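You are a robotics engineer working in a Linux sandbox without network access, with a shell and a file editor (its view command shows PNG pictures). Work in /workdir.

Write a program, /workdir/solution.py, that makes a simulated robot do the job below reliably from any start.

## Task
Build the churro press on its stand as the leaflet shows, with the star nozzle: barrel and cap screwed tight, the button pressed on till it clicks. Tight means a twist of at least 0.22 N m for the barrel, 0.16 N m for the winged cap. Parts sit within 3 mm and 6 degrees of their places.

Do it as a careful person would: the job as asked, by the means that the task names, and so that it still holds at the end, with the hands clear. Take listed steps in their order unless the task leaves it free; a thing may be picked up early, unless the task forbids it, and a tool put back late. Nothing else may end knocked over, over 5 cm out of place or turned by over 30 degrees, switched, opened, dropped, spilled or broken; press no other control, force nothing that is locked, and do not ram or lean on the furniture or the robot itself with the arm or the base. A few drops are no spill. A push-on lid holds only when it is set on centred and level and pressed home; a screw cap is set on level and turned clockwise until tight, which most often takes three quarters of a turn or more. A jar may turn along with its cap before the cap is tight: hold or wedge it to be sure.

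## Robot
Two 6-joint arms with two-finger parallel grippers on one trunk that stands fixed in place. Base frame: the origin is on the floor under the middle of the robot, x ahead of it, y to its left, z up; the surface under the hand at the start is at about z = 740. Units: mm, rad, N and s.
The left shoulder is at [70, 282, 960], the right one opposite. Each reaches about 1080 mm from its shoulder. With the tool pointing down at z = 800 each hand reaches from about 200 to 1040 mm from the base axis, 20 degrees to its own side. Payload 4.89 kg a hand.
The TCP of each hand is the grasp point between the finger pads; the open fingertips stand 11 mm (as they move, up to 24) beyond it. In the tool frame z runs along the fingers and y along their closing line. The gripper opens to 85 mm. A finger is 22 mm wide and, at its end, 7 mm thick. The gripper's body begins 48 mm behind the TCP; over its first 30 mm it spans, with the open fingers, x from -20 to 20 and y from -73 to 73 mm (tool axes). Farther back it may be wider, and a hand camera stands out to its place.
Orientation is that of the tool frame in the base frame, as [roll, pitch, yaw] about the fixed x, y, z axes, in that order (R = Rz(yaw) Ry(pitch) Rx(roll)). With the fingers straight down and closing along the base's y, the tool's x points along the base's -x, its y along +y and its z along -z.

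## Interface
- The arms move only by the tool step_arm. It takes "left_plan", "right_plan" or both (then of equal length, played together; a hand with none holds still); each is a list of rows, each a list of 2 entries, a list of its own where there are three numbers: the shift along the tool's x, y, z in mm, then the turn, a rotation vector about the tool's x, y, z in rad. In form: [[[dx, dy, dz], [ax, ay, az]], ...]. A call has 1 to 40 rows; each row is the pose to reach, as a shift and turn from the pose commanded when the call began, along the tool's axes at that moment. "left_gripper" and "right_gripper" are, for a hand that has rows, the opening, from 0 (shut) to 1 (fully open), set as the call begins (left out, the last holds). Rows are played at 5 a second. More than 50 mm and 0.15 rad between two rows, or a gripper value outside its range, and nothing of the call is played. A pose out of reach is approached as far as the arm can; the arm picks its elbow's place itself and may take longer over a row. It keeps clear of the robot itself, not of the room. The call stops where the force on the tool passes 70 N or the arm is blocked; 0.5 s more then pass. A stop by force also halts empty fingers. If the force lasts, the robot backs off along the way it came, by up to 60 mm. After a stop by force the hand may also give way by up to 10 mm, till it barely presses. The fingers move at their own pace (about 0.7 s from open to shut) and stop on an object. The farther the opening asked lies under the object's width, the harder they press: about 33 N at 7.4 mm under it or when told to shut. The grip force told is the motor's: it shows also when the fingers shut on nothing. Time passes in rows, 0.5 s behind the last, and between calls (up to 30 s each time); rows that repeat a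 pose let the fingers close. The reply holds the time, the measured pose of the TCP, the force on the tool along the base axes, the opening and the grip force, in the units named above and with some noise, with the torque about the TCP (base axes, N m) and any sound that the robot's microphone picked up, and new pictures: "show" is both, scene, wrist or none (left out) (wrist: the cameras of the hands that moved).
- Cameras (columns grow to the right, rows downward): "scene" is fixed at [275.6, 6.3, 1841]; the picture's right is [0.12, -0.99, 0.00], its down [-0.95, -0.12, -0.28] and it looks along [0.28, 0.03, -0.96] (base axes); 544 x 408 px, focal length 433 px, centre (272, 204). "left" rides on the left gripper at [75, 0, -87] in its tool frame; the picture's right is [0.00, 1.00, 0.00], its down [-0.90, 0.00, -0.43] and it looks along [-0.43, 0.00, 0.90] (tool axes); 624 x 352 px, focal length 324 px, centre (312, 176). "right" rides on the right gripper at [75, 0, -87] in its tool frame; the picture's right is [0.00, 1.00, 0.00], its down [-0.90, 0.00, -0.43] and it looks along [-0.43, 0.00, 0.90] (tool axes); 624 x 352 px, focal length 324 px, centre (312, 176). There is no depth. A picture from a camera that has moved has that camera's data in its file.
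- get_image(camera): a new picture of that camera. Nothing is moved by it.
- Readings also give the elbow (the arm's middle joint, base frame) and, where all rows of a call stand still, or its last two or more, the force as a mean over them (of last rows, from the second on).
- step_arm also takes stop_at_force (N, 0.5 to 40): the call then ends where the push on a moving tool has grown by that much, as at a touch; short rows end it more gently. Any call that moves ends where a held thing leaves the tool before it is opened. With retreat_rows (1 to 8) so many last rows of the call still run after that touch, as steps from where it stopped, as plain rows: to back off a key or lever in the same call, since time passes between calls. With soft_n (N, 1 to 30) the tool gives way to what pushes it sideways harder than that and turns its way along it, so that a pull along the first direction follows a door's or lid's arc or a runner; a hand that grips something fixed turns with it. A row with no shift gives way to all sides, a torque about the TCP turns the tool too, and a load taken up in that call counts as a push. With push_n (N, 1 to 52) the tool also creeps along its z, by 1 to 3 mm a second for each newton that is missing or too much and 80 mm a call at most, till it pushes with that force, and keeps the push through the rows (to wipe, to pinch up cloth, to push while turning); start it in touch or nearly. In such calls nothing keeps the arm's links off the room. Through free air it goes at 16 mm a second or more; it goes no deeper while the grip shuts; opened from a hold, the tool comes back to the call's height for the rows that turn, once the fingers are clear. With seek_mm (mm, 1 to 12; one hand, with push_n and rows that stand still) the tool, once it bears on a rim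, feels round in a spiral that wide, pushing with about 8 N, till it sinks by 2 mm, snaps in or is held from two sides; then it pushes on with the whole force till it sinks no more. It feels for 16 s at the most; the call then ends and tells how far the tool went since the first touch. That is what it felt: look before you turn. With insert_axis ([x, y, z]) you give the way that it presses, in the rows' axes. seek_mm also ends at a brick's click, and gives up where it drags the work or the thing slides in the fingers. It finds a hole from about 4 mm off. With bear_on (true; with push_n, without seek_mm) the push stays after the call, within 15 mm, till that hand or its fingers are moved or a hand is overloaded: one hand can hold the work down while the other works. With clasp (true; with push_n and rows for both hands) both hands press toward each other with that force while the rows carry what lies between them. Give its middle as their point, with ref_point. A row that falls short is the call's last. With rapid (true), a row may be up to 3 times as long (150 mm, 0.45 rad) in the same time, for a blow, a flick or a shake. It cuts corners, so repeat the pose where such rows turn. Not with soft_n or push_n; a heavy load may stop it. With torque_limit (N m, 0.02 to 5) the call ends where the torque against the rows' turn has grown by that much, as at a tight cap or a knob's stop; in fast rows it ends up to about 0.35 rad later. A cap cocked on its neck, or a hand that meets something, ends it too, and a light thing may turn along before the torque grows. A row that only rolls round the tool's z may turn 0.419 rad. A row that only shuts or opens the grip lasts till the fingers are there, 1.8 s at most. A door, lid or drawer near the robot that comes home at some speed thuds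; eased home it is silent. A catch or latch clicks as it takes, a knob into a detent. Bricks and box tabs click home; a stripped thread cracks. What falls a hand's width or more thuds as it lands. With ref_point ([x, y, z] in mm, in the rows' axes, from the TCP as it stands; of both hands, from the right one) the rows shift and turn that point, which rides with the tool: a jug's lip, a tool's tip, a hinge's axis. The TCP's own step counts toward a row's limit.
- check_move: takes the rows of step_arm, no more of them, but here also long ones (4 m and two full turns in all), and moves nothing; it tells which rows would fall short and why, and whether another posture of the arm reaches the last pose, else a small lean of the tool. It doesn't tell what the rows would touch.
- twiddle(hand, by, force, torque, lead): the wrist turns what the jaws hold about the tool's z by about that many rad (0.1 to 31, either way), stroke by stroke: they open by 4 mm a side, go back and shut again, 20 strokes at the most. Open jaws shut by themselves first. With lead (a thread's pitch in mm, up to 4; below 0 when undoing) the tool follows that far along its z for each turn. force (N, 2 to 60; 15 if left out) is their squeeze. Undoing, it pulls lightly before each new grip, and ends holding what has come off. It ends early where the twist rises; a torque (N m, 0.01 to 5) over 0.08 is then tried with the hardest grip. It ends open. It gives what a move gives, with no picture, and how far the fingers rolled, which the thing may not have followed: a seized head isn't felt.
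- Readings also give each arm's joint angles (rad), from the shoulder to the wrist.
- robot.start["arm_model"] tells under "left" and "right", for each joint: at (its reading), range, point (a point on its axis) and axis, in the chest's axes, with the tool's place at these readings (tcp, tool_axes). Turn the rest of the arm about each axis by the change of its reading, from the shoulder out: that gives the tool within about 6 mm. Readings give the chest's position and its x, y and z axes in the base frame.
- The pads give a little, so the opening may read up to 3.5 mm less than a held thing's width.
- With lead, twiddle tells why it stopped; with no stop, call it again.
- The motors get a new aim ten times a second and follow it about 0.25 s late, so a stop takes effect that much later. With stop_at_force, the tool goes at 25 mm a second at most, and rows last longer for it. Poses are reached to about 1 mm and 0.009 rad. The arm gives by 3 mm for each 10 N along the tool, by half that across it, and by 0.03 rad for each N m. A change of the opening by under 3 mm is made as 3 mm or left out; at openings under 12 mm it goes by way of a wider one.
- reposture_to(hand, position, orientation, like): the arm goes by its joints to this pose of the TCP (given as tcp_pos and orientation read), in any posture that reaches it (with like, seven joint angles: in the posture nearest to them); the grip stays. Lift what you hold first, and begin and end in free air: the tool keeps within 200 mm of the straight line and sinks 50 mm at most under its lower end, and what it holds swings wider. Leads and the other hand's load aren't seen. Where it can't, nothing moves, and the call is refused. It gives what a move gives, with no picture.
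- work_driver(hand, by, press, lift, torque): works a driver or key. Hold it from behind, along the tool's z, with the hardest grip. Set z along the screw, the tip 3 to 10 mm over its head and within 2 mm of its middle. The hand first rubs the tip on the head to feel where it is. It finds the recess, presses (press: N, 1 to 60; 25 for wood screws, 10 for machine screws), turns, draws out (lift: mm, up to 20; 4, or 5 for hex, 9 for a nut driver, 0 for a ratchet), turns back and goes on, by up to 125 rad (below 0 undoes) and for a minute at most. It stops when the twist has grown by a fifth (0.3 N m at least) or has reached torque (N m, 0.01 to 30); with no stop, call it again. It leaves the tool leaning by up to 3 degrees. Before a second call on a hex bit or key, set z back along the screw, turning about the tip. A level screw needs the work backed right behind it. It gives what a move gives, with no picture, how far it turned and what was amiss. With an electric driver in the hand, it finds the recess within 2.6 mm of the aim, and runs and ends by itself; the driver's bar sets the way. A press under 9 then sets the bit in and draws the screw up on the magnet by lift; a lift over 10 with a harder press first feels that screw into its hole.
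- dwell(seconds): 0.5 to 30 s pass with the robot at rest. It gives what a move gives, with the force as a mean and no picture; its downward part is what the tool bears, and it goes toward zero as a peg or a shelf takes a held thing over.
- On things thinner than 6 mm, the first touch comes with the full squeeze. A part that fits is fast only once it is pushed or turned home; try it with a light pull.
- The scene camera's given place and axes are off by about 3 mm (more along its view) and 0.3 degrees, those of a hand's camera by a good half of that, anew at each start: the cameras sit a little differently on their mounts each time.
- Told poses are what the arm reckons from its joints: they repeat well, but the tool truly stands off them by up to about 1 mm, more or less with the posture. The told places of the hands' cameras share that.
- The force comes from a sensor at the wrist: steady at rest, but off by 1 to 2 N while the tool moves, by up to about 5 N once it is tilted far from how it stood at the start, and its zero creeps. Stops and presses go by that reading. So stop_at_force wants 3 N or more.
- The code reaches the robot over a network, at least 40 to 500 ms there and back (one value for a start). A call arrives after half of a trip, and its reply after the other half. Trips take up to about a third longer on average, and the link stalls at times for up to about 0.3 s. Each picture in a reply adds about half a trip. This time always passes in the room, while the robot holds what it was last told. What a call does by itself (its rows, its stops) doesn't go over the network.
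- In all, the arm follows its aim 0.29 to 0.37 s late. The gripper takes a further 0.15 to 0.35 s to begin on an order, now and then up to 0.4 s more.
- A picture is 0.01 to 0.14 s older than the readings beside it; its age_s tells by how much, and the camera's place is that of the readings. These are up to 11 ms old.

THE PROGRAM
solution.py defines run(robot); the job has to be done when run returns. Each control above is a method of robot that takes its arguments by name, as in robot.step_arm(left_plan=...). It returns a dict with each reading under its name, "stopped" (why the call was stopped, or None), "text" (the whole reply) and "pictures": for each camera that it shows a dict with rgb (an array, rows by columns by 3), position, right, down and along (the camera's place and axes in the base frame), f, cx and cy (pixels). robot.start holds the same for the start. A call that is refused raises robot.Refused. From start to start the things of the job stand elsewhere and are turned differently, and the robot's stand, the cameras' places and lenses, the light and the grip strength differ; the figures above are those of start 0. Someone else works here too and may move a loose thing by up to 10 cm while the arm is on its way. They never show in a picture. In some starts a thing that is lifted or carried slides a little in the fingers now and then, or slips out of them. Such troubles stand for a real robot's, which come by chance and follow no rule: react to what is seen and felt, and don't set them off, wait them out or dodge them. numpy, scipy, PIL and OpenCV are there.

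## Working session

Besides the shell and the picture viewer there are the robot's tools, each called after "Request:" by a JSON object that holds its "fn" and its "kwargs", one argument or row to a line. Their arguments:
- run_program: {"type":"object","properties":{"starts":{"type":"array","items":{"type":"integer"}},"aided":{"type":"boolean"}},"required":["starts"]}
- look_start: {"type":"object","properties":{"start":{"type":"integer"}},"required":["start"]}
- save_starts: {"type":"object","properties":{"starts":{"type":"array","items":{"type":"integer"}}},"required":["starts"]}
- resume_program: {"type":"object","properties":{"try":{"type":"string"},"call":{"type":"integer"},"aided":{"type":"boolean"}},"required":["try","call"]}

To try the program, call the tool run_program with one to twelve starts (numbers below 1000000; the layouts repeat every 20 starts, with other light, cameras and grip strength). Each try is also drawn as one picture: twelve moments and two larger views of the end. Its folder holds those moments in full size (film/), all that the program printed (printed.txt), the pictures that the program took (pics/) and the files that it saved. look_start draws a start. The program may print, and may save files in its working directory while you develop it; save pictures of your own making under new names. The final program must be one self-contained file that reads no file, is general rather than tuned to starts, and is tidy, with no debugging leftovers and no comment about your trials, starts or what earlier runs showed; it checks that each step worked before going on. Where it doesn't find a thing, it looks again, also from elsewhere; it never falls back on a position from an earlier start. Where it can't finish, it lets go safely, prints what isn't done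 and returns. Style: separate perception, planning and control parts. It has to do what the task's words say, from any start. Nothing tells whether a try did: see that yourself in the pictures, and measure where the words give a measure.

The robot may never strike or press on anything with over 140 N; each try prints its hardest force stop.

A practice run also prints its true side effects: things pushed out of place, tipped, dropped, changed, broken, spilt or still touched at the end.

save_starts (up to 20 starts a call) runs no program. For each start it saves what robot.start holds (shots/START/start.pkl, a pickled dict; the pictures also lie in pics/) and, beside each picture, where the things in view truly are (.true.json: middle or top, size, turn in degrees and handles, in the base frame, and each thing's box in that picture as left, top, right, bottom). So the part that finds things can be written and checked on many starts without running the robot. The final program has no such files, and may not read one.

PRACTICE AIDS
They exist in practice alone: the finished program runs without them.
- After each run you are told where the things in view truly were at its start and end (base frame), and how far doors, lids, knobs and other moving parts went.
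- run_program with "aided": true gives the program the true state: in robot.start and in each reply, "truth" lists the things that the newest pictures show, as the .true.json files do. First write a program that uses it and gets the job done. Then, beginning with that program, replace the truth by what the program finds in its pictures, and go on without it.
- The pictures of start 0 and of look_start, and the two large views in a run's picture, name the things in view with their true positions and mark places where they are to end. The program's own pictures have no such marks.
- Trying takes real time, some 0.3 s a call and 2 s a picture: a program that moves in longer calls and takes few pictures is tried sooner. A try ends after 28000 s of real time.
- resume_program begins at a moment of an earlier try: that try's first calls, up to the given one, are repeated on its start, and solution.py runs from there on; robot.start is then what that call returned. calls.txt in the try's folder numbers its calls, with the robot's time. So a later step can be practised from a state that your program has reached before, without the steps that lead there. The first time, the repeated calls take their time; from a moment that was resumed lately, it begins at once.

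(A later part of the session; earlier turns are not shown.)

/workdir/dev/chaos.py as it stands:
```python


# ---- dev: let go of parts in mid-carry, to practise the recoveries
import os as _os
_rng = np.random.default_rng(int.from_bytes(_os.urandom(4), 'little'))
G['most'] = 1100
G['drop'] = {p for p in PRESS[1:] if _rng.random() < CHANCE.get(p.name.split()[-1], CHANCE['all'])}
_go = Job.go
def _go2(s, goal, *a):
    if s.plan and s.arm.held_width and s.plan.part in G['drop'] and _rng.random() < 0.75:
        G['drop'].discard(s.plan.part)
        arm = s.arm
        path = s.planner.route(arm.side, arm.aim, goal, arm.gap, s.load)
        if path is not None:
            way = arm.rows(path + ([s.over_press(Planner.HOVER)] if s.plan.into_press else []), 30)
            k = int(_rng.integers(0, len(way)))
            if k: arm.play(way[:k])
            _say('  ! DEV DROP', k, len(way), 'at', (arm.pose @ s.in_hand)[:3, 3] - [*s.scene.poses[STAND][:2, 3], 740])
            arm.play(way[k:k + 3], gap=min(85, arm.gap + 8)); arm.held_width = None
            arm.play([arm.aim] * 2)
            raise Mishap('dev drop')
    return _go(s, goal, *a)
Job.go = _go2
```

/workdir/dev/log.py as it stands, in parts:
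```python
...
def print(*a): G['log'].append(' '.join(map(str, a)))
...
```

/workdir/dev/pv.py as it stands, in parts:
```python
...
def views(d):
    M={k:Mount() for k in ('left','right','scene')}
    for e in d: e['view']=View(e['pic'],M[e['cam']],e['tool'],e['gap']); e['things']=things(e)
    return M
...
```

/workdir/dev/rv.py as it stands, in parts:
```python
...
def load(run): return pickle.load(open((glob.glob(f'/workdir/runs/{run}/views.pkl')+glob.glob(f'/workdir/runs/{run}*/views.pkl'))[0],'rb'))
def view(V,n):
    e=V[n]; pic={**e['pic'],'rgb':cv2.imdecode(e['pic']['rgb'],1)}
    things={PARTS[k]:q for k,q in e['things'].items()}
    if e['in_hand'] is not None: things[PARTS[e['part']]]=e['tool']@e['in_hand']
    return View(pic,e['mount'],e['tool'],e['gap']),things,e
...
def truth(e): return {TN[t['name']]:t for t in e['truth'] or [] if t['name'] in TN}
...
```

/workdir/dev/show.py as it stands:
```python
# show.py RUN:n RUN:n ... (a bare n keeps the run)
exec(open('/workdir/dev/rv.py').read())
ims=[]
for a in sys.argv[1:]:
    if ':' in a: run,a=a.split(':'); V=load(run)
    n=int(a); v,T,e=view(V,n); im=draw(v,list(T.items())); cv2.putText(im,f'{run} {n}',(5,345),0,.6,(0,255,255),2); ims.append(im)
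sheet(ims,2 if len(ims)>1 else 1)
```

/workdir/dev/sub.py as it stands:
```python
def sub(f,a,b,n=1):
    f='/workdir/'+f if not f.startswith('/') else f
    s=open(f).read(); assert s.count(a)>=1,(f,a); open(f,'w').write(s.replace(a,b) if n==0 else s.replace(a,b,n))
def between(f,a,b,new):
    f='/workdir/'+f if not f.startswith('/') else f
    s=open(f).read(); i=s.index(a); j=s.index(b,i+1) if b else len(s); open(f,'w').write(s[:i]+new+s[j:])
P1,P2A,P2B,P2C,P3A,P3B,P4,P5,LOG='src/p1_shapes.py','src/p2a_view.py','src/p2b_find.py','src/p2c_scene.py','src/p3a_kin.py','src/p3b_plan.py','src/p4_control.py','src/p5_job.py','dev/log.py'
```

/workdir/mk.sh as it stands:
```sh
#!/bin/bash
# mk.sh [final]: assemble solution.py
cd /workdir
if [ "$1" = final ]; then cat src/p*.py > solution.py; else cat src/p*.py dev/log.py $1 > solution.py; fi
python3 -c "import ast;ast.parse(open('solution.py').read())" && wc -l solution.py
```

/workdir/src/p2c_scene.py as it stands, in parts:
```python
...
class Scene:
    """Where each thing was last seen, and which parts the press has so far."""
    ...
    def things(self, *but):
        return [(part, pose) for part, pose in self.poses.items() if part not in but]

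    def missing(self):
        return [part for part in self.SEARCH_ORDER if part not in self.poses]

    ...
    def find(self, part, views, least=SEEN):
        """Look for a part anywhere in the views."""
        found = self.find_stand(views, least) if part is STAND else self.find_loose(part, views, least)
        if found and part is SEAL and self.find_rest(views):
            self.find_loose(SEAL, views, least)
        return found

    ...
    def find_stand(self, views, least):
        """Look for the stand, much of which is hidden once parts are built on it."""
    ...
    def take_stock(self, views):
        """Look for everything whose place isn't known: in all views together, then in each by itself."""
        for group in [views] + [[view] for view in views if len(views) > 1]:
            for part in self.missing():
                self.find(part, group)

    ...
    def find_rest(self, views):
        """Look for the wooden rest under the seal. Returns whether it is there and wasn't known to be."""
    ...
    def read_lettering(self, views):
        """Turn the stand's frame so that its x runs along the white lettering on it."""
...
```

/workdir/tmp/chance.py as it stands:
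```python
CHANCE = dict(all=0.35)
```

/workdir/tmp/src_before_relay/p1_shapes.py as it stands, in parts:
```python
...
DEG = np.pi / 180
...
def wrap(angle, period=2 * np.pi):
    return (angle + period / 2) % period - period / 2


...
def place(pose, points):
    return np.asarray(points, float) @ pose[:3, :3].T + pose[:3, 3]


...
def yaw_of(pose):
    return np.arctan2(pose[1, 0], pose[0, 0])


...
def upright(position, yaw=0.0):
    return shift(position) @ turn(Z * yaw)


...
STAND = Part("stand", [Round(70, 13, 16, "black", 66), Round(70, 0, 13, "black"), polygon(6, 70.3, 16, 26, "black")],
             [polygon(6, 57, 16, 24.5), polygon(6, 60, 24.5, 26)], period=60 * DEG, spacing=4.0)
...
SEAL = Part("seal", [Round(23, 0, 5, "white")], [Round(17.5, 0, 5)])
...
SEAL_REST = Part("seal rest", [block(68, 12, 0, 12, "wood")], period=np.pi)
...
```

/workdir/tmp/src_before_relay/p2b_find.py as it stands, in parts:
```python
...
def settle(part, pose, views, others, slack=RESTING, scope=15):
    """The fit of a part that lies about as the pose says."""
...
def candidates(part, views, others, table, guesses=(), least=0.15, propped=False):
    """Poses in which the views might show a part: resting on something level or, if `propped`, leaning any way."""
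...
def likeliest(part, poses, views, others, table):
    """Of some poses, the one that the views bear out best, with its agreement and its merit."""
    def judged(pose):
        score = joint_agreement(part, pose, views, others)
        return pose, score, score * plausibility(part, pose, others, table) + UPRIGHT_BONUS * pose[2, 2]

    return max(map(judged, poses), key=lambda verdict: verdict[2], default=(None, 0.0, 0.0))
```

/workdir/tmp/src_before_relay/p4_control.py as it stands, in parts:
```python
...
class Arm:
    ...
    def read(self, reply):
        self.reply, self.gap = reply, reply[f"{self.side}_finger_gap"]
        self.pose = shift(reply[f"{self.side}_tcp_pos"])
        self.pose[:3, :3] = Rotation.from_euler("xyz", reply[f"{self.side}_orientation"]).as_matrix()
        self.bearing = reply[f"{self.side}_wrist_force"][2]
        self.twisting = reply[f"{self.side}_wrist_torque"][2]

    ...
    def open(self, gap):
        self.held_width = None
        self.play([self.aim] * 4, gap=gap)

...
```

Request:
{"fn": "run_program", "kwargs": {
  "starts": [54,55,56,57,58,59],
  "aided": true
}}

```text
start 54: the program ran to its end; ended at 959 s after 426 calls; force stops 0; side effects: none; picture: runs/040_start54/film.png
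truly, at the start (base frame, mm): churro press stand middle [841.0, 41.0, 753.0], turned -99.0 degrees; nozzle ring middle [638.0, -86.0, 754.0], turned -104.0 degrees; star nozzle middle [500.0, 143.0, 745.0], turned -14.0 degrees; white seal middle [633.0, 220.0, 754.0], turned -59.0 degrees; plunger middle [943.0, -92.0, 837.0], turned -80.0 degrees; wooden handle middle [613.0, 122.0, 748.0], turned -59.0 degrees; barrel middle [673.0, -367.0, 764.0], turned -116.0 degrees; winged cap middle [806.0, -170.0, 749.0], turned -22.0 degrees; black button middle [620.0, -221.0, 748.0], turned 133.0 degrees; seal rest middle [633.0, 220.0, 746.0], turned -59.0 degrees; round nozzle middle [770.0, 160.0, 745.0], turned -90.0 degrees
truly, at the end (base frame, mm): churro press stand middle [801.0, 39.0, 753.0], turned -99.0 degrees; nozzle ring middle [801.0, 39.0, 770.0], turned -101.0 degrees; plunger middle [801.0, 39.0, 872.0], turned -48.0 degrees; wooden handle middle [801.0, 39.0, 951.0], turned -98.0 degrees; barrel middle [801.0, 39.0, 840.0], turned -70.0 degrees; winged cap middle [801.0, 39.0, 902.0], turned -98.0 degrees; black button middle [801.0, 39.0, 967.0], turned 163.0 degrees
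plunger: dev drop
[426 p80 t959] END built 9 cpu 74

start 55: the program ran to its end; ended at 990 s after 405 calls; force stops 0; side effects: none; picture: runs/040_start55/film.png
truly, at the start (base frame, mm): churro press stand middle [555.0, 68.0, 753.0], turned 17.0 degrees; nozzle ring middle [475.0, 233.0, 754.0], turned 94.0 degrees; star nozzle middle [794.0, 157.0, 745.0], turned -24.0 degrees; white seal middle [535.0, 317.0, 754.0], turned -125.0 degrees; plunger middle [802.0, -122.0, 837.0], turned 108.0 degrees; wooden handle middle [780.0, -269.0, 748.0], turned -66.0 degrees; barrel middle [458.0, -171.0, 764.0], turned 88.0 degrees; winged cap middle [691.0, 95.0, 749.0], turned 93.0 degrees; black button middle [377.0, -196.0, 748.0], turned 67.0 degrees; seal rest middle [535.0, 317.0, 746.0], turned -125.0 degrees; round nozzle middle [670.0, 210.0, 745.0], turned -90.0 degrees; square nozzle middle [750.0, 255.0, 745.0], turned -90.0 degrees
truly, at the end (base frame, mm): churro press stand middle [555.0, 68.0, 753.0], turned 16.0 degrees; nozzle ring middle [555.0, 68.0, 770.0], turned 75.0 degrees; plunger middle [556.0, 68.0, 872.0], turned 119.0 degrees; wooden handle middle [556.0, 68.0, 951.0], turned 16.0 degrees; barrel middle [555.0, 68.0, 840.0], turned 78.0 degrees; winged cap middle [555.0, 68.0, 902.0], turned -163.0 degrees; black button middle [556.0, 68.0, 967.0], turned 97.0 degrees; seal rest middle [535.0, 317.0, 746.0], turned -125.0 degrees
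seal: dev drop
barrel: dev drop
wooden handle: it slipped out of the fingers
wooden handle: dev drop
[405 p73 t990] END built 9 cpu 65

start 56: the program ran to its end; ended at 764 s after 364 calls; force stops 0; side effects: none; picture: runs/040_start56/film.png
truly, at the start (base frame, mm): churro press stand middle [638.0, 78.0, 753.0], turned -9.0 degrees; nozzle ring middle [658.0, 229.0, 754.0], turned 140.0 degrees; star nozzle middle [818.0, 111.0, 745.0], turned -148.0 degrees; white seal middle [721.0, 366.0, 754.0], turned -121.0 degrees; plunger middle [859.0, 12.0, 837.0], turned -115.0 degrees; wooden handle middle [574.0, -128.0, 748.0], turned -72.0 degrees; barrel middle [682.0, -288.0, 764.0], turned 53.0 degrees; winged cap middle [953.0, -174.0, 749.0], turned 68.0 degrees; black button middle [869.0, -313.0, 748.0], turned 131.0 degrees; seal rest middle [721.0, 366.0, 746.0], turned -121.0 degrees; round nozzle middle [770.0, 210.0, 745.0], turned -90.0 degrees
truly, at the end (base frame, mm): churro press stand middle [638.0, 78.0, 753.0], turned -9.0 degrees; nozzle ring middle [639.0, 78.0, 770.0], turned 109.0 degrees; plunger middle [639.0, 78.0, 872.0], turned -115.0 degrees; wooden handle middle [639.0, 78.0, 951.0], turned -9.0 degrees; barrel middle [639.0, 78.0, 840.0], turned 52.0 degrees; winged cap middle [639.0, 78.0, 902.0], turned -8.0 degrees; black button middle [639.0, 78.0, 967.0], turned 161.0 degrees
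winged cap: it doesn't go in
[364 p68 t764] END built 9 cpu 48

start 57: the program ran to its end; ended at 871 s after 349 calls; force stops 0; side effects: none; picture: runs/040_start57/film.png
truly, at the start (base frame, mm): churro press stand middle [669.0, -57.0, 753.0], turned -16.0 degrees; nozzle ring middle [427.0, 135.0, 754.0], turned 49.0 degrees; star nozzle middle [578.0, 141.0, 745.0], turned 102.0 degrees; white seal middle [588.0, 218.0, 754.0], turned -120.0 degrees; plunger middle [371.0, -207.0, 837.0], turned -144.0 degrees; wooden handle middle [629.0, -408.0, 748.0], turned -169.0 degrees; barrel middle [654.0, -277.0, 764.0], turned -125.0 degrees; winged cap middle [513.0, -143.0, 749.0], turned -119.0 degrees; black button middle [840.0, -219.0, 748.0], turned -109.0 degrees; seal rest middle [588.0, 218.0, 746.0], turned -120.0 degrees; round nozzle middle [670.0, 210.0, 745.0], turned -90.0 degrees; square nozzle middle [750.0, 255.0, 745.0], turned -90.0 degrees
truly, at the end (base frame, mm): churro press stand middle [669.0, -57.0, 753.0], turned -16.0 degrees; nozzle ring middle [669.0, -57.0, 770.0], turned 42.0 degrees; star nozzle middle [669.0, -56.0, 765.0], turned 86.0 degrees; white seal middle [668.0, -56.0, 772.0], turned -145.0 degrees; wooden handle middle [669.0, -57.0, 951.0], turned -19.0 degrees; barrel middle [669.0, -57.0, 840.0], turned -86.0 degrees; winged cap middle [669.0, -57.0, 902.0], turned 161.0 degrees; black button middle [669.0, -57.0, 967.0], turned -97.0 degrees
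barrel: dev drop
[349 p65 t871] END built 9 cpu 50

start 58: the program ran to its end; ended at 319 s after 118 calls; force stops 0; side effects: none; picture: runs/040_start58/film.png
truly, at the start (base frame, mm): churro press stand middle [598.0, -16.0, 753.0], turned -65.0 degrees; nozzle ring middle [647.0, 184.0, 754.0], turned -17.0 degrees; star nozzle middle [764.0, 332.0, 745.0], turned 75.0 degrees; white seal middle [645.0, 293.0, 754.0], turned -98.0 degrees; plunger middle [568.0, -203.0, 837.0], turned -55.0 degrees; wooden handle middle [883.0, -71.0, 748.0], turned 148.0 degrees; barrel middle [654.0, -343.0, 764.0], turned -25.0 degrees; winged cap middle [797.0, 59.0, 749.0], turned 44.0 degrees; black button middle [649.0, -154.0, 748.0], turned 97.0 degrees; round nozzle middle [720.0, 210.0, 745.0], turned -90.0 degrees; seal rest middle [645.0, 293.0, 746.0], turned -98.0 degrees; square nozzle middle [800.0, 255.0, 745.0], turned -90.0 degrees; leaflet middle [957.0, 366.0, 873.0], turned -86.0 degrees
truly, at the end (base frame, mm): churro press stand middle [598.0, -16.0, 753.0], turned -65.0 degrees; nozzle ring middle [598.0, -16.0, 770.0], turned -5.0 degrees; star nozzle middle [600.0, -17.0, 776.0], turned 38.0 degrees; white seal middle [645.0, 293.0, 754.0], turned -98.0 degrees; plunger middle [568.0, -203.0, 837.0], turned -55.0 degrees; wooden handle middle [883.0, -71.0, 748.0], turned 148.0 degrees; barrel middle [654.0, -343.0, 764.0], turned -25.0 degrees; winged cap middle [797.0, 59.0, 749.0], turned 44.0 degrees; black button middle [649.0, -154.0, 748.0], turned 97.0 degrees
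le: no way was found to take it
star nozzle: no way was found to take it
star nozzle: no way was found to take it
Stopped, because the star nozzle couldn't be put in place. Not done: star nozzle, seal, barrel, plunger, winge
[118 p45 t319] END built 2 cpu 111

start 59: the program ran to its end; ended at 818 s after 398 calls; force stops 0; side effects: none; picture: runs/040_start59/film.png
truly, at the start (base frame, mm): churro press stand middle [673.0, 108.0, 753.0], turned 75.0 degrees; nozzle ring middle [609.0, 272.0, 754.0], turned -121.0 degrees; star nozzle middle [790.0, 402.0, 745.0], turned -84.0 degrees; white seal middle [608.0, 364.0, 754.0], turned -115.0 degrees; plunger middle [911.0, 48.0, 837.0], turned -117.0 degrees; wooden handle middle [897.0, -208.0, 748.0], turned 109.0 degrees; barrel middle [695.0, -73.0, 764.0], turned -55.0 degrees; winged cap middle [462.0, 8.0, 749.0], turned 54.0 degrees; black button middle [758.0, -243.0, 748.0], turned 46.0 degrees; seal rest middle [608.0, 364.0, 746.0], turned -115.0 degrees; square nozzle middle [800.0, 305.0, 745.0], turned -90.0 degrees; round nozzle middle [720.0, 260.0, 745.0], turned -90.0 degrees; leaflet middle [1000.0, 357.0, 873.0], turned -102.0 degrees
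truly, at the end (base frame, mm): churro press stand middle [673.0, 108.0, 753.0], turned 75.0 degrees; nozzle ring middle [673.0, 108.0, 770.0], turned -167.0 degrees; plunger middle [672.0, 108.0, 872.0], turned -121.0 degrees; wooden handle middle [672.0, 108.0, 951.0], turned 75.0 degrees; barrel middle [673.0, 108.0, 840.0], turned -17.0 degrees; winged cap middle [673.0, 108.0, 902.0], turned 75.0 degrees; black button middle [672.0, 108.0, 967.0], turned 75.0 degrees
star nozzle: dev drop
seal: it slipped out of the fingers
barrel: it slipped out of the fingers
wooden handle: it slipped out of the fingers
[398 p76 t818] END built 9 cpu 66
```

```bash
cd /workdir && python3 dev/st.py 040 | cut -c1-600; sed -n '/== star/,$p' runs/040_start58/log.txt | cut -c1-170 | head -32; python3 dev/show.py 040_start58:17 18 19 20
```

```text
040_start54 stock missing [] NOREST 10.0s [('seal', 'err[  9.6   0.2 -11.5] tilt0/0')] standyaw -99 -99.0 | ring@p13:OTHER MOVED stand [801.0, 39.0, 769.0] [801.0, 39.0, 753.0] | ring@p13:review STRAYED ['seal'] 0.4s | seal@p28:slid(0.7,0.1,-1.9;0.,0.3,-0.) | plunger@p48:! DEV DROP 9 22 at [-63.  -16.2 153.6] | plunger@p48:!  : thud  | "plunger: dev drop" | plunger@p49:notfound | plunger@p53:slid(-1.6,0.2,1.6;-0.,3.6,0.1) | cap@p62:notfound | t959 END built 9 cpu 74 
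040_start55 seal@p23:! DEV DROP 7 16 at [  0.4 116.1  30.2] | "seal: dev drop" | barrel@p33:slid(-1.,0.,-2.5;0.,0.6,-0.1) | barrel@p33:! DEV DROP 12 15 at [ -98.8 -253.2   22. ] | "barrel: dev drop" | barrel@p34:OTHER MOVED button [377.0, -196.0, 748.0] [388.0, -114.0, 748.0] | barrel@p34:review STRAYED ['button'] 1.1s | barrel@p35:review STRAYED ['button'] 0.8s | barrel@p38:slid(-0.7,-0.5,13.7;0.3,-0.1,0.) | barrel@p39:slid(0.5,-0.2,-0.;0.1,0.2,-0.) | handle@p56:! stopped in row 9 (right hand): the held thing left the tool   | "wooden handle: it slipped out of the fingers" | handle@p60:! DEV 
040_start56 stock missing [] NOREST 9.4s [('seal', 'err[ 14.5   6.4 -11.5] tilt0/0')] standyaw -9 -9.0 | ring@p10:review STRAYED ['seal'] 0.7s | cap@p53:seek | "winged cap: it doesn't go in" | t764 END built 9 cpu 48 
040_start57 barrel@p29:! DEV DROP 9 15 at [   5.5 -195.8   27.6] | "barrel: dev drop" | barrel@p30:OTHER MOVED wooden handle [629.0, -408.0, 748.0] [652.0, -559.0, 748.0 | barrel@p30:review STRAYED ['wooden handle'] 0.6s | barrel@p31:review STRAYED ['wooden handle'] 0.1s | barrel@p35:slid(-5.,-0.6,5.5;0.1,-1.4,0.5) | plunger@p45:slid(0.2,-0.1,3.5;0.1,1.,-0.) | t871 END built 9 cpu 50 
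040_start58 nozzle@p17:! DEV DROP 21 22 at [21.1 -7.3 65. ] | "star nozzle: dev drop" | "star nozzle: no way was found to take it" | "Stopped, because the star nozzle couldn't be put in place. Not done: star nozzle" | t319 END built 2 cpu 111 
040_start59 nozzle@p17:! DEV DROP 9 24 at [-26.  182.7  22.1] | "star nozzle: dev drop" | seal@p27:! stopped in row 7 (left hand): the held thing left the tool   | "seal: it slipped out of the fingers" | barrel@p37:slid(-0.,0.4,0.;0.3,-0.,0.9) | barrel@p37:! stopped in row 7 (right hand): the held thing left the tool   | "barrel: it slipped out of the fingers" | plunger@p51:slid(-0.3,-0.5,0.1;0.,-0.2,-0.3) | handle@p63:! stopped in row 6 (right hand): the held thing left the tool   | "wooden handle: it slipped out of the fingers" | button@p74:slid(-0.1,0.,-3.;0.,-1.2,0.) | t818 END built 9 cpu
[42 p14 t99] == star nozzle
[42 p14 t99]  plan ('left', True, 'lean0/0', 'tilt0>0', array([597.3, -15.9, 788.1])) 0.2s
[45 p15 t107]  find star nozzle True 0.55 err[-1.6 -0.1  0. ] tilt0/0 0.0s
[45 p15 t107]  plan ('left', True, 'lean0/0', 'tilt0>0', array([597.3, -15.9, 788.1])) 0.1s
[47 p16 t114]  find star nozzle True 0.50 err[-0.8 -0.4 -0.1] tilt0/0 0.0s
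[51 p16 t122]  shut 46.3 29.0
[53 p17 t124]  hand 0.39 d [-0. -0.  0.] [-0. -0.  0.] err[-0.9  0.5 -0.2] tilt0/0
[55 p17 t130]   ! DEV DROP 21 22 at [21.1 -7.3 65. ]
star nozzle: dev drop
[61 p18 t142]  find star nozzle True 0.43 err[-0.1 -0.1 -1.6] tilt40/46 1.4s
[61 p18 t142]  plan None 2.6s
[65 p19 t158]  find star nozzle True 0.54 err[ 0.8  0.3 -1.6] tilt40/46 1.6s
[65 p19 t158]  plan None 0.7s
star nozzle: no way was found to take it
[65 p19 t158]  plan None 0.7s
[67 p20 t164]  find star nozzle True 0.55 err[ 0.9  0.2 -1.6] tilt40/46 1.7s
[67 p20 t164]  plan None 0.7s
star nozzle: no way was found to take it
[67 p20 t164]  plan None 0.8s
[69 p21 t170]  find star nozzle True 0.62 err[ 0.2 -0.3 -0.2] tilt43/46 1.7s
[69 p21 t170]  plan None 0.6s
star nozzle: no way was found to take it
[69 p21 t170]  plan None 0.8s
[71 p22 t176]  find star nozzle True 0.59 err[ 0.2 -0.3 -0.2] tilt43/46 1.8s
[71 p22 t176]  plan None 0.8s
star nozzle: no way was found to take it
[71 p22 t176]  plan None 0.7s
[73 p23 t182]  find star nozzle True 0.61 err[ 0.2 -0.3 -0.2] tilt43/46 1.7s
[73 p23 t182]  plan None 0.7s
star nozzle: no way was found to take it
[73 p23 t182]  plan None 0.8s
[75 p24 t188]  find star nozzle True 0.59 err[ 0.4 -0.4 -0.2] tilt43/46 1.6s
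```

View /workdir/tmp/a.png

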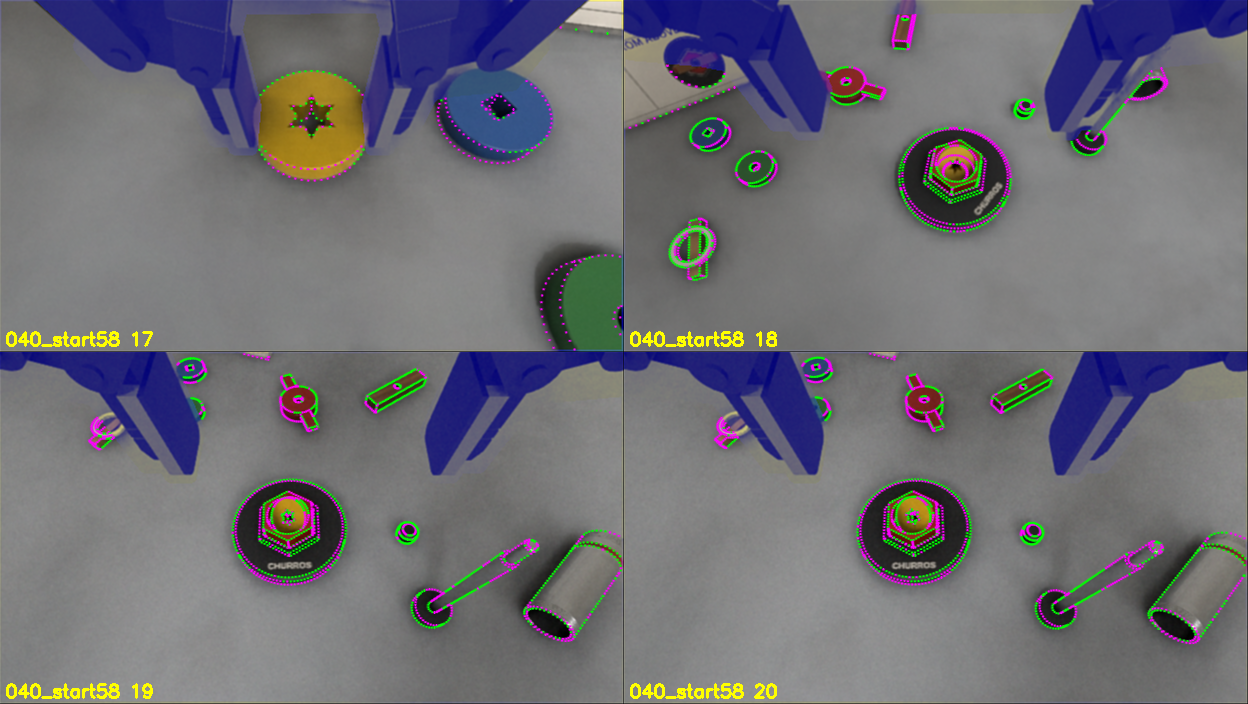

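```bash
cd /workdir && cat > tmp/e.py <<'EOF'
exec(open('dev/sub.py').read())
between(P2C,'    def find(self, part, views, least=SEEN):','        others, guesses = self.things(part)','''    def find(self, part, views, least=SEEN):
        """Look for a part anywhere in the views."""
        if part is STAND:
            return self.find_stand(views, least)
        if part is SEAL:
            self.find_rest(views)
''')
between(P2C,'    def find_rest(self, views):','    def read_lettering(','''    def find_rest(self, views):
        """Look for the wooden rest, by way of the seal that lies on it."""
        others, level = self.things(SEAL, SEAL_REST), self.table + SEAL_REST.height
        seal = likeliest(SEAL, candidates(SEAL, views, others, level), views, others, level)[0]
        if seal is not None:
            others.append((SEAL, seal))
            starts = [upright([*seal[:2, 3], self.table], yaw) for yaw in np.arange(12) * 15 * DEG]
            poses = [settle(SEAL_REST, start, views, others) for start in starts]
            pose, score, _ = likeliest(SEAL_REST, poses, views, others, self.table)
            if score > self.SEEN / 2:
                self.poses[SEAL_REST] = pose

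''')
EOF
python3 tmp/e.py; cat > dev/t18.py <<'EOF'
exec(open('/workdir/dev/rv.py').read())
for d in sorted(glob.glob('/workdir/runs/'+sys.argv[1]+'*')):
    run=d.split('/')[-1]; V=load(run); ns=[n for n in sorted(V) if not V[n]['things']]
    vs=[view(V,n)[0] for n in ns]; tr={}
    for n in ns: tr.update(truth(V[n]))
    s=Scene(); t0=time.process_time(); s.take_stock(vs)
    print(run[4:],'%.0fs'%(time.process_time()-t0),[p.name for p in s.missing()],[(p.name,(place(q,p.middle)-tr[p]['centre']).round()) for p,q in s.poses.items() if p in tr and np.linalg.norm(place(q,p.middle)-tr[p]['centre'])>4],
      'rest yaw err %.0f'%wrap(np.degrees(yaw_of(s.poses[SEAL_REST]))-tr[SEAL_REST]['yaw'],180) if SEAL_REST in s.poses else 'NOREST',flush=True)
EOF
(python3 dev/t18.py 034 > tmp/o1 &  python3 dev/t18.py 040 > tmp/o2; wait); cat tmp/o1 tmp/o2; python3 - <<'EOF'
import re,glob,pickle,numpy as np
for d in sorted(glob.glob('/workdir/runs/0[234]*')):
    try: L=open(d+'/log.txt').read()
    except: continue
    for m in re.finditer(r'p(\d+) t\d+\].*\n(?:.*thud.*\n)?barrel: (it slipped|dev drop)',L):
        V=pickle.load(open(d+'/views.pkl','rb')); n=int(m[1])
        seq=[(k,t['centre'],t['tilt']) for k in range(n,n+4) if k in V for t in V[k]['truth'] if t['name']=='barrel']
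        print(d[-11:],m[2],seq)
EOF
```

```text
start42 11s [] [] rest yaw err 90
start43 10s [] [] rest yaw err 90
start44 11s [] [] rest yaw err -89
start45 9s [] [] rest yaw err -90
start46 11s [] [('seal rest', array([-11.,   5.,  -0.]))] rest yaw err -90
start47 9s [] [] rest yaw err -90
start48 9s [] [] rest yaw err -89
start49 8s [] [] rest yaw err 90
start50 8s [] [] rest yaw err 90
start51 10s [] [] rest yaw err 89
start52 12s [] [] rest yaw err -90
start53 9s [] [] rest yaw err -89
start54 11s [] [] rest yaw err -90
start55 10s [] [] rest yaw err -89
start56 10s [] [] rest yaw err 90
start57 8s [] [] rest yaw err -90
start58 11s [] [] rest yaw err 89
start59 9s [] [] rest yaw err -90
028_start11 it slipped [(37, [560.0, 58.0, 777.0], 90), (38, [586.0, 102.0, 764.0], 90), (39, [586.0, 102.0, 764.0], 90), (40, [586.0, 102.0, 764.0], 90)]
032_start14 it slipped [(33, [673.0, -367.0, 777.0], 90), (34, [644.0, -350.0, 764.0], 90), (35, [644.0, -350.0, 764.0], 90), (36, [644.0, -350.0, 764.0], 90)]
034_start45 it slipped [(29, [496.0, -79.0, 777.0], 90), (30, [570.0, -25.0, 764.0], 90), (31, [570.0, -25.0, 764.0], 90), (32, [570.0, -25.0, 764.0], 90)]
040_start55 dev drop [(33, [457.0, -171.0, 778.0], 90), (34, [456.0, -182.0, 805.0], 0), (35, [456.0, -182.0, 805.0], 0), (36, [456.0, -182.0, 805.0], 0)]
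040_start57 dev drop [(29, [654.0, -277.0, 777.0], 90), (30, [504.0, -257.0, 764.0], 90), (31, [504.0, -257.0, 764.0], 90), (32, [504.0, -257.0, 764.0], 90)]
040_start59 it slipped [(37, [695.0, -73.0, 777.0], 90), (38, [704.0, -76.0, 763.0], 90), (39, [704.0, -76.0, 763.0], 90), (40, [704.0, -76.0, 763.0], 90)]
```

```bash
cd /workdir && python3 dev/show.py 040_start57:28 29 30 31; sed -n '/== barrel/,/== plunger/p' runs/040_start57/log.txt | cut -c1-150 | head -16
```

```text
[85 p26 t212] == barrel
[85 p26 t212]  plan ('right', False, 'lean45/45', 'tilt90>0', array([ 653.8, -277. ,  744. ])) 2.6s
[89 p27 t230]  find barrel True 0.33 err[-0.4  0.  -0.4] tilt90/90 0.3s
[89 p27 t230]  plan ('right', False, 'lean45/45', 'tilt90>0', array([ 653.6, -277. ,  744. ])) 1.6s
[91 p28 t238]  find barrel True 0.34 err[-0.3 -0.4 -0.3] tilt90/90 0.2s
[95 p28 t250]  shut 46.9 43.1
[97 p29 t253]  hand 0.19 d [-0.2  0.1  0. ] [-0.   0.  -0.1] err[-0.4  0.   0.9] tilt90/90
[98 p29 t256]   ! DEV DROP 9 15 at [   5.5 -195.8   27.6]
barrel: dev drop
[104 p30 t270]   OTHER MOVED wooden handle [629.0, -408.0, 748.0] [652.0, -559.0, 748.0]
[104 p30 t270]  find barrel True 0.37 err[ 0.1  0.1 -0.5] tilt90/90 1.4s
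[104 p30 t270]  review STRAYED ['wooden handle'] 0.6s
[104 p30 t270]  plan ('right', False, 'lean45/45', 'tilt90>0', array([ 554.1, -256.9,  744. ])) 1.0s
[106 p31 t277]  find barrel True 0.33 err[ 0.  -0.3 -0.5] tilt90/90 1.8s
[106 p31 t277]  review STRAYED ['wooden handle'] 0.1s
[108 p32 t284]  find wooden handle True 0.41 err[ 0.5  0.7 -0.1] tilt0/0 0.2s
```

View /workdir/tmp/a.png

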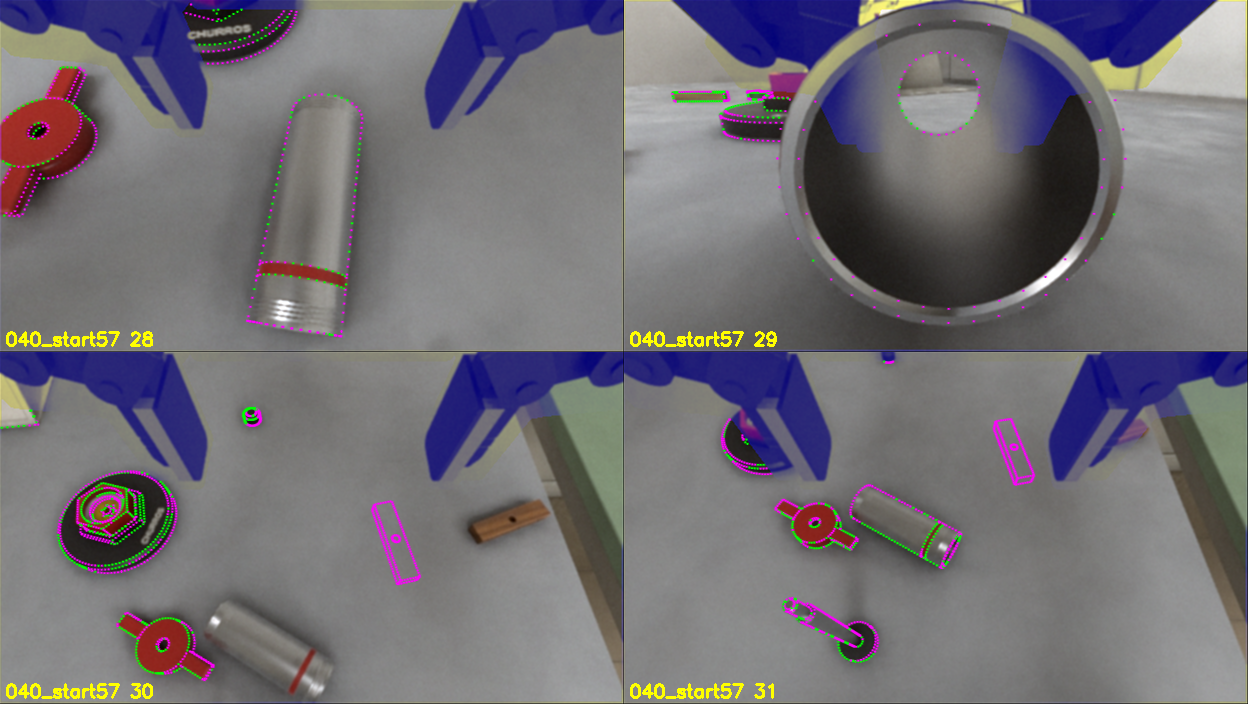

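```bash
cd /workdir && cat > solution.py <<'EOF'
def run(robot):
    r = robot.get_image(camera="scene")
    print([(t['name'], t['centre']) for t in r['truth'] if 'handle' in t['name'] or 'barrel' in t['name']])
EOF
```

```text
(no output)
```

Request:
{"fn": "resume_program", "kwargs": {
  "try": "040_start57",
  "call": 98,
  "aided": true
}}

```text
start 57: the program ran to its end; ended at 257 s after 1 calls; force stops 0; side effects: churro barrel is still touched; picture: runs/041_start57/film.png
truly, at the start (base frame, mm): churro press stand middle [669.0, -57.0, 753.0], turned -16.0 degrees; nozzle ring middle [427.0, 135.0, 754.0], turned 49.0 degrees; star nozzle middle [578.0, 141.0, 745.0], turned 102.0 degrees; white seal middle [588.0, 218.0, 754.0], turned -120.0 degrees; plunger middle [371.0, -207.0, 837.0], turned -144.0 degrees; wooden handle middle [629.0, -408.0, 748.0], turned -169.0 degrees; barrel middle [654.0, -277.0, 764.0], turned -125.0 degrees; winged cap middle [513.0, -143.0, 749.0], turned -119.0 degrees; black button middle [840.0, -219.0, 748.0], turned -109.0 degrees; seal rest middle [588.0, 218.0, 746.0], turned -120.0 degrees; round nozzle middle [670.0, 210.0, 745.0], turned -90.0 degrees; square nozzle middle [750.0, 255.0, 745.0], turned -90.0 degrees
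truly, at the end (base frame, mm): churro press stand middle [669.0, -57.0, 753.0], turned -16.0 degrees; nozzle ring middle [669.0, -57.0, 770.0], turned 44.0 degrees; star nozzle middle [669.0, -56.0, 765.0], turned 90.0 degrees; white seal middle [668.0, -55.0, 773.0], turned -138.0 degrees; plunger middle [371.0, -207.0, 837.0], turned -144.0 degrees; wooden handle middle [629.0, -408.0, 748.0], turned -169.0 degrees; barrel middle [650.0, -280.0, 820.0], turned 70.0 degrees; winged cap middle [513.0, -143.0, 749.0], turned -119.0 degrees; black button middle [840.0, -219.0, 748.0], turned -109.0 degrees
[('wooden handle', [629.0, -408.0, 748.0]), ('barrel', [650.0, -280.0, 820.0])]
```

```bash
cd /workdir && echo "CHANCE = dict(all=0.5, nozzle=0.2, ring=0.3)" > tmp/chance.py; ./mk.sh "tmp/chance.py dev/chaos.py"
```

```text
1963 solution.py
```

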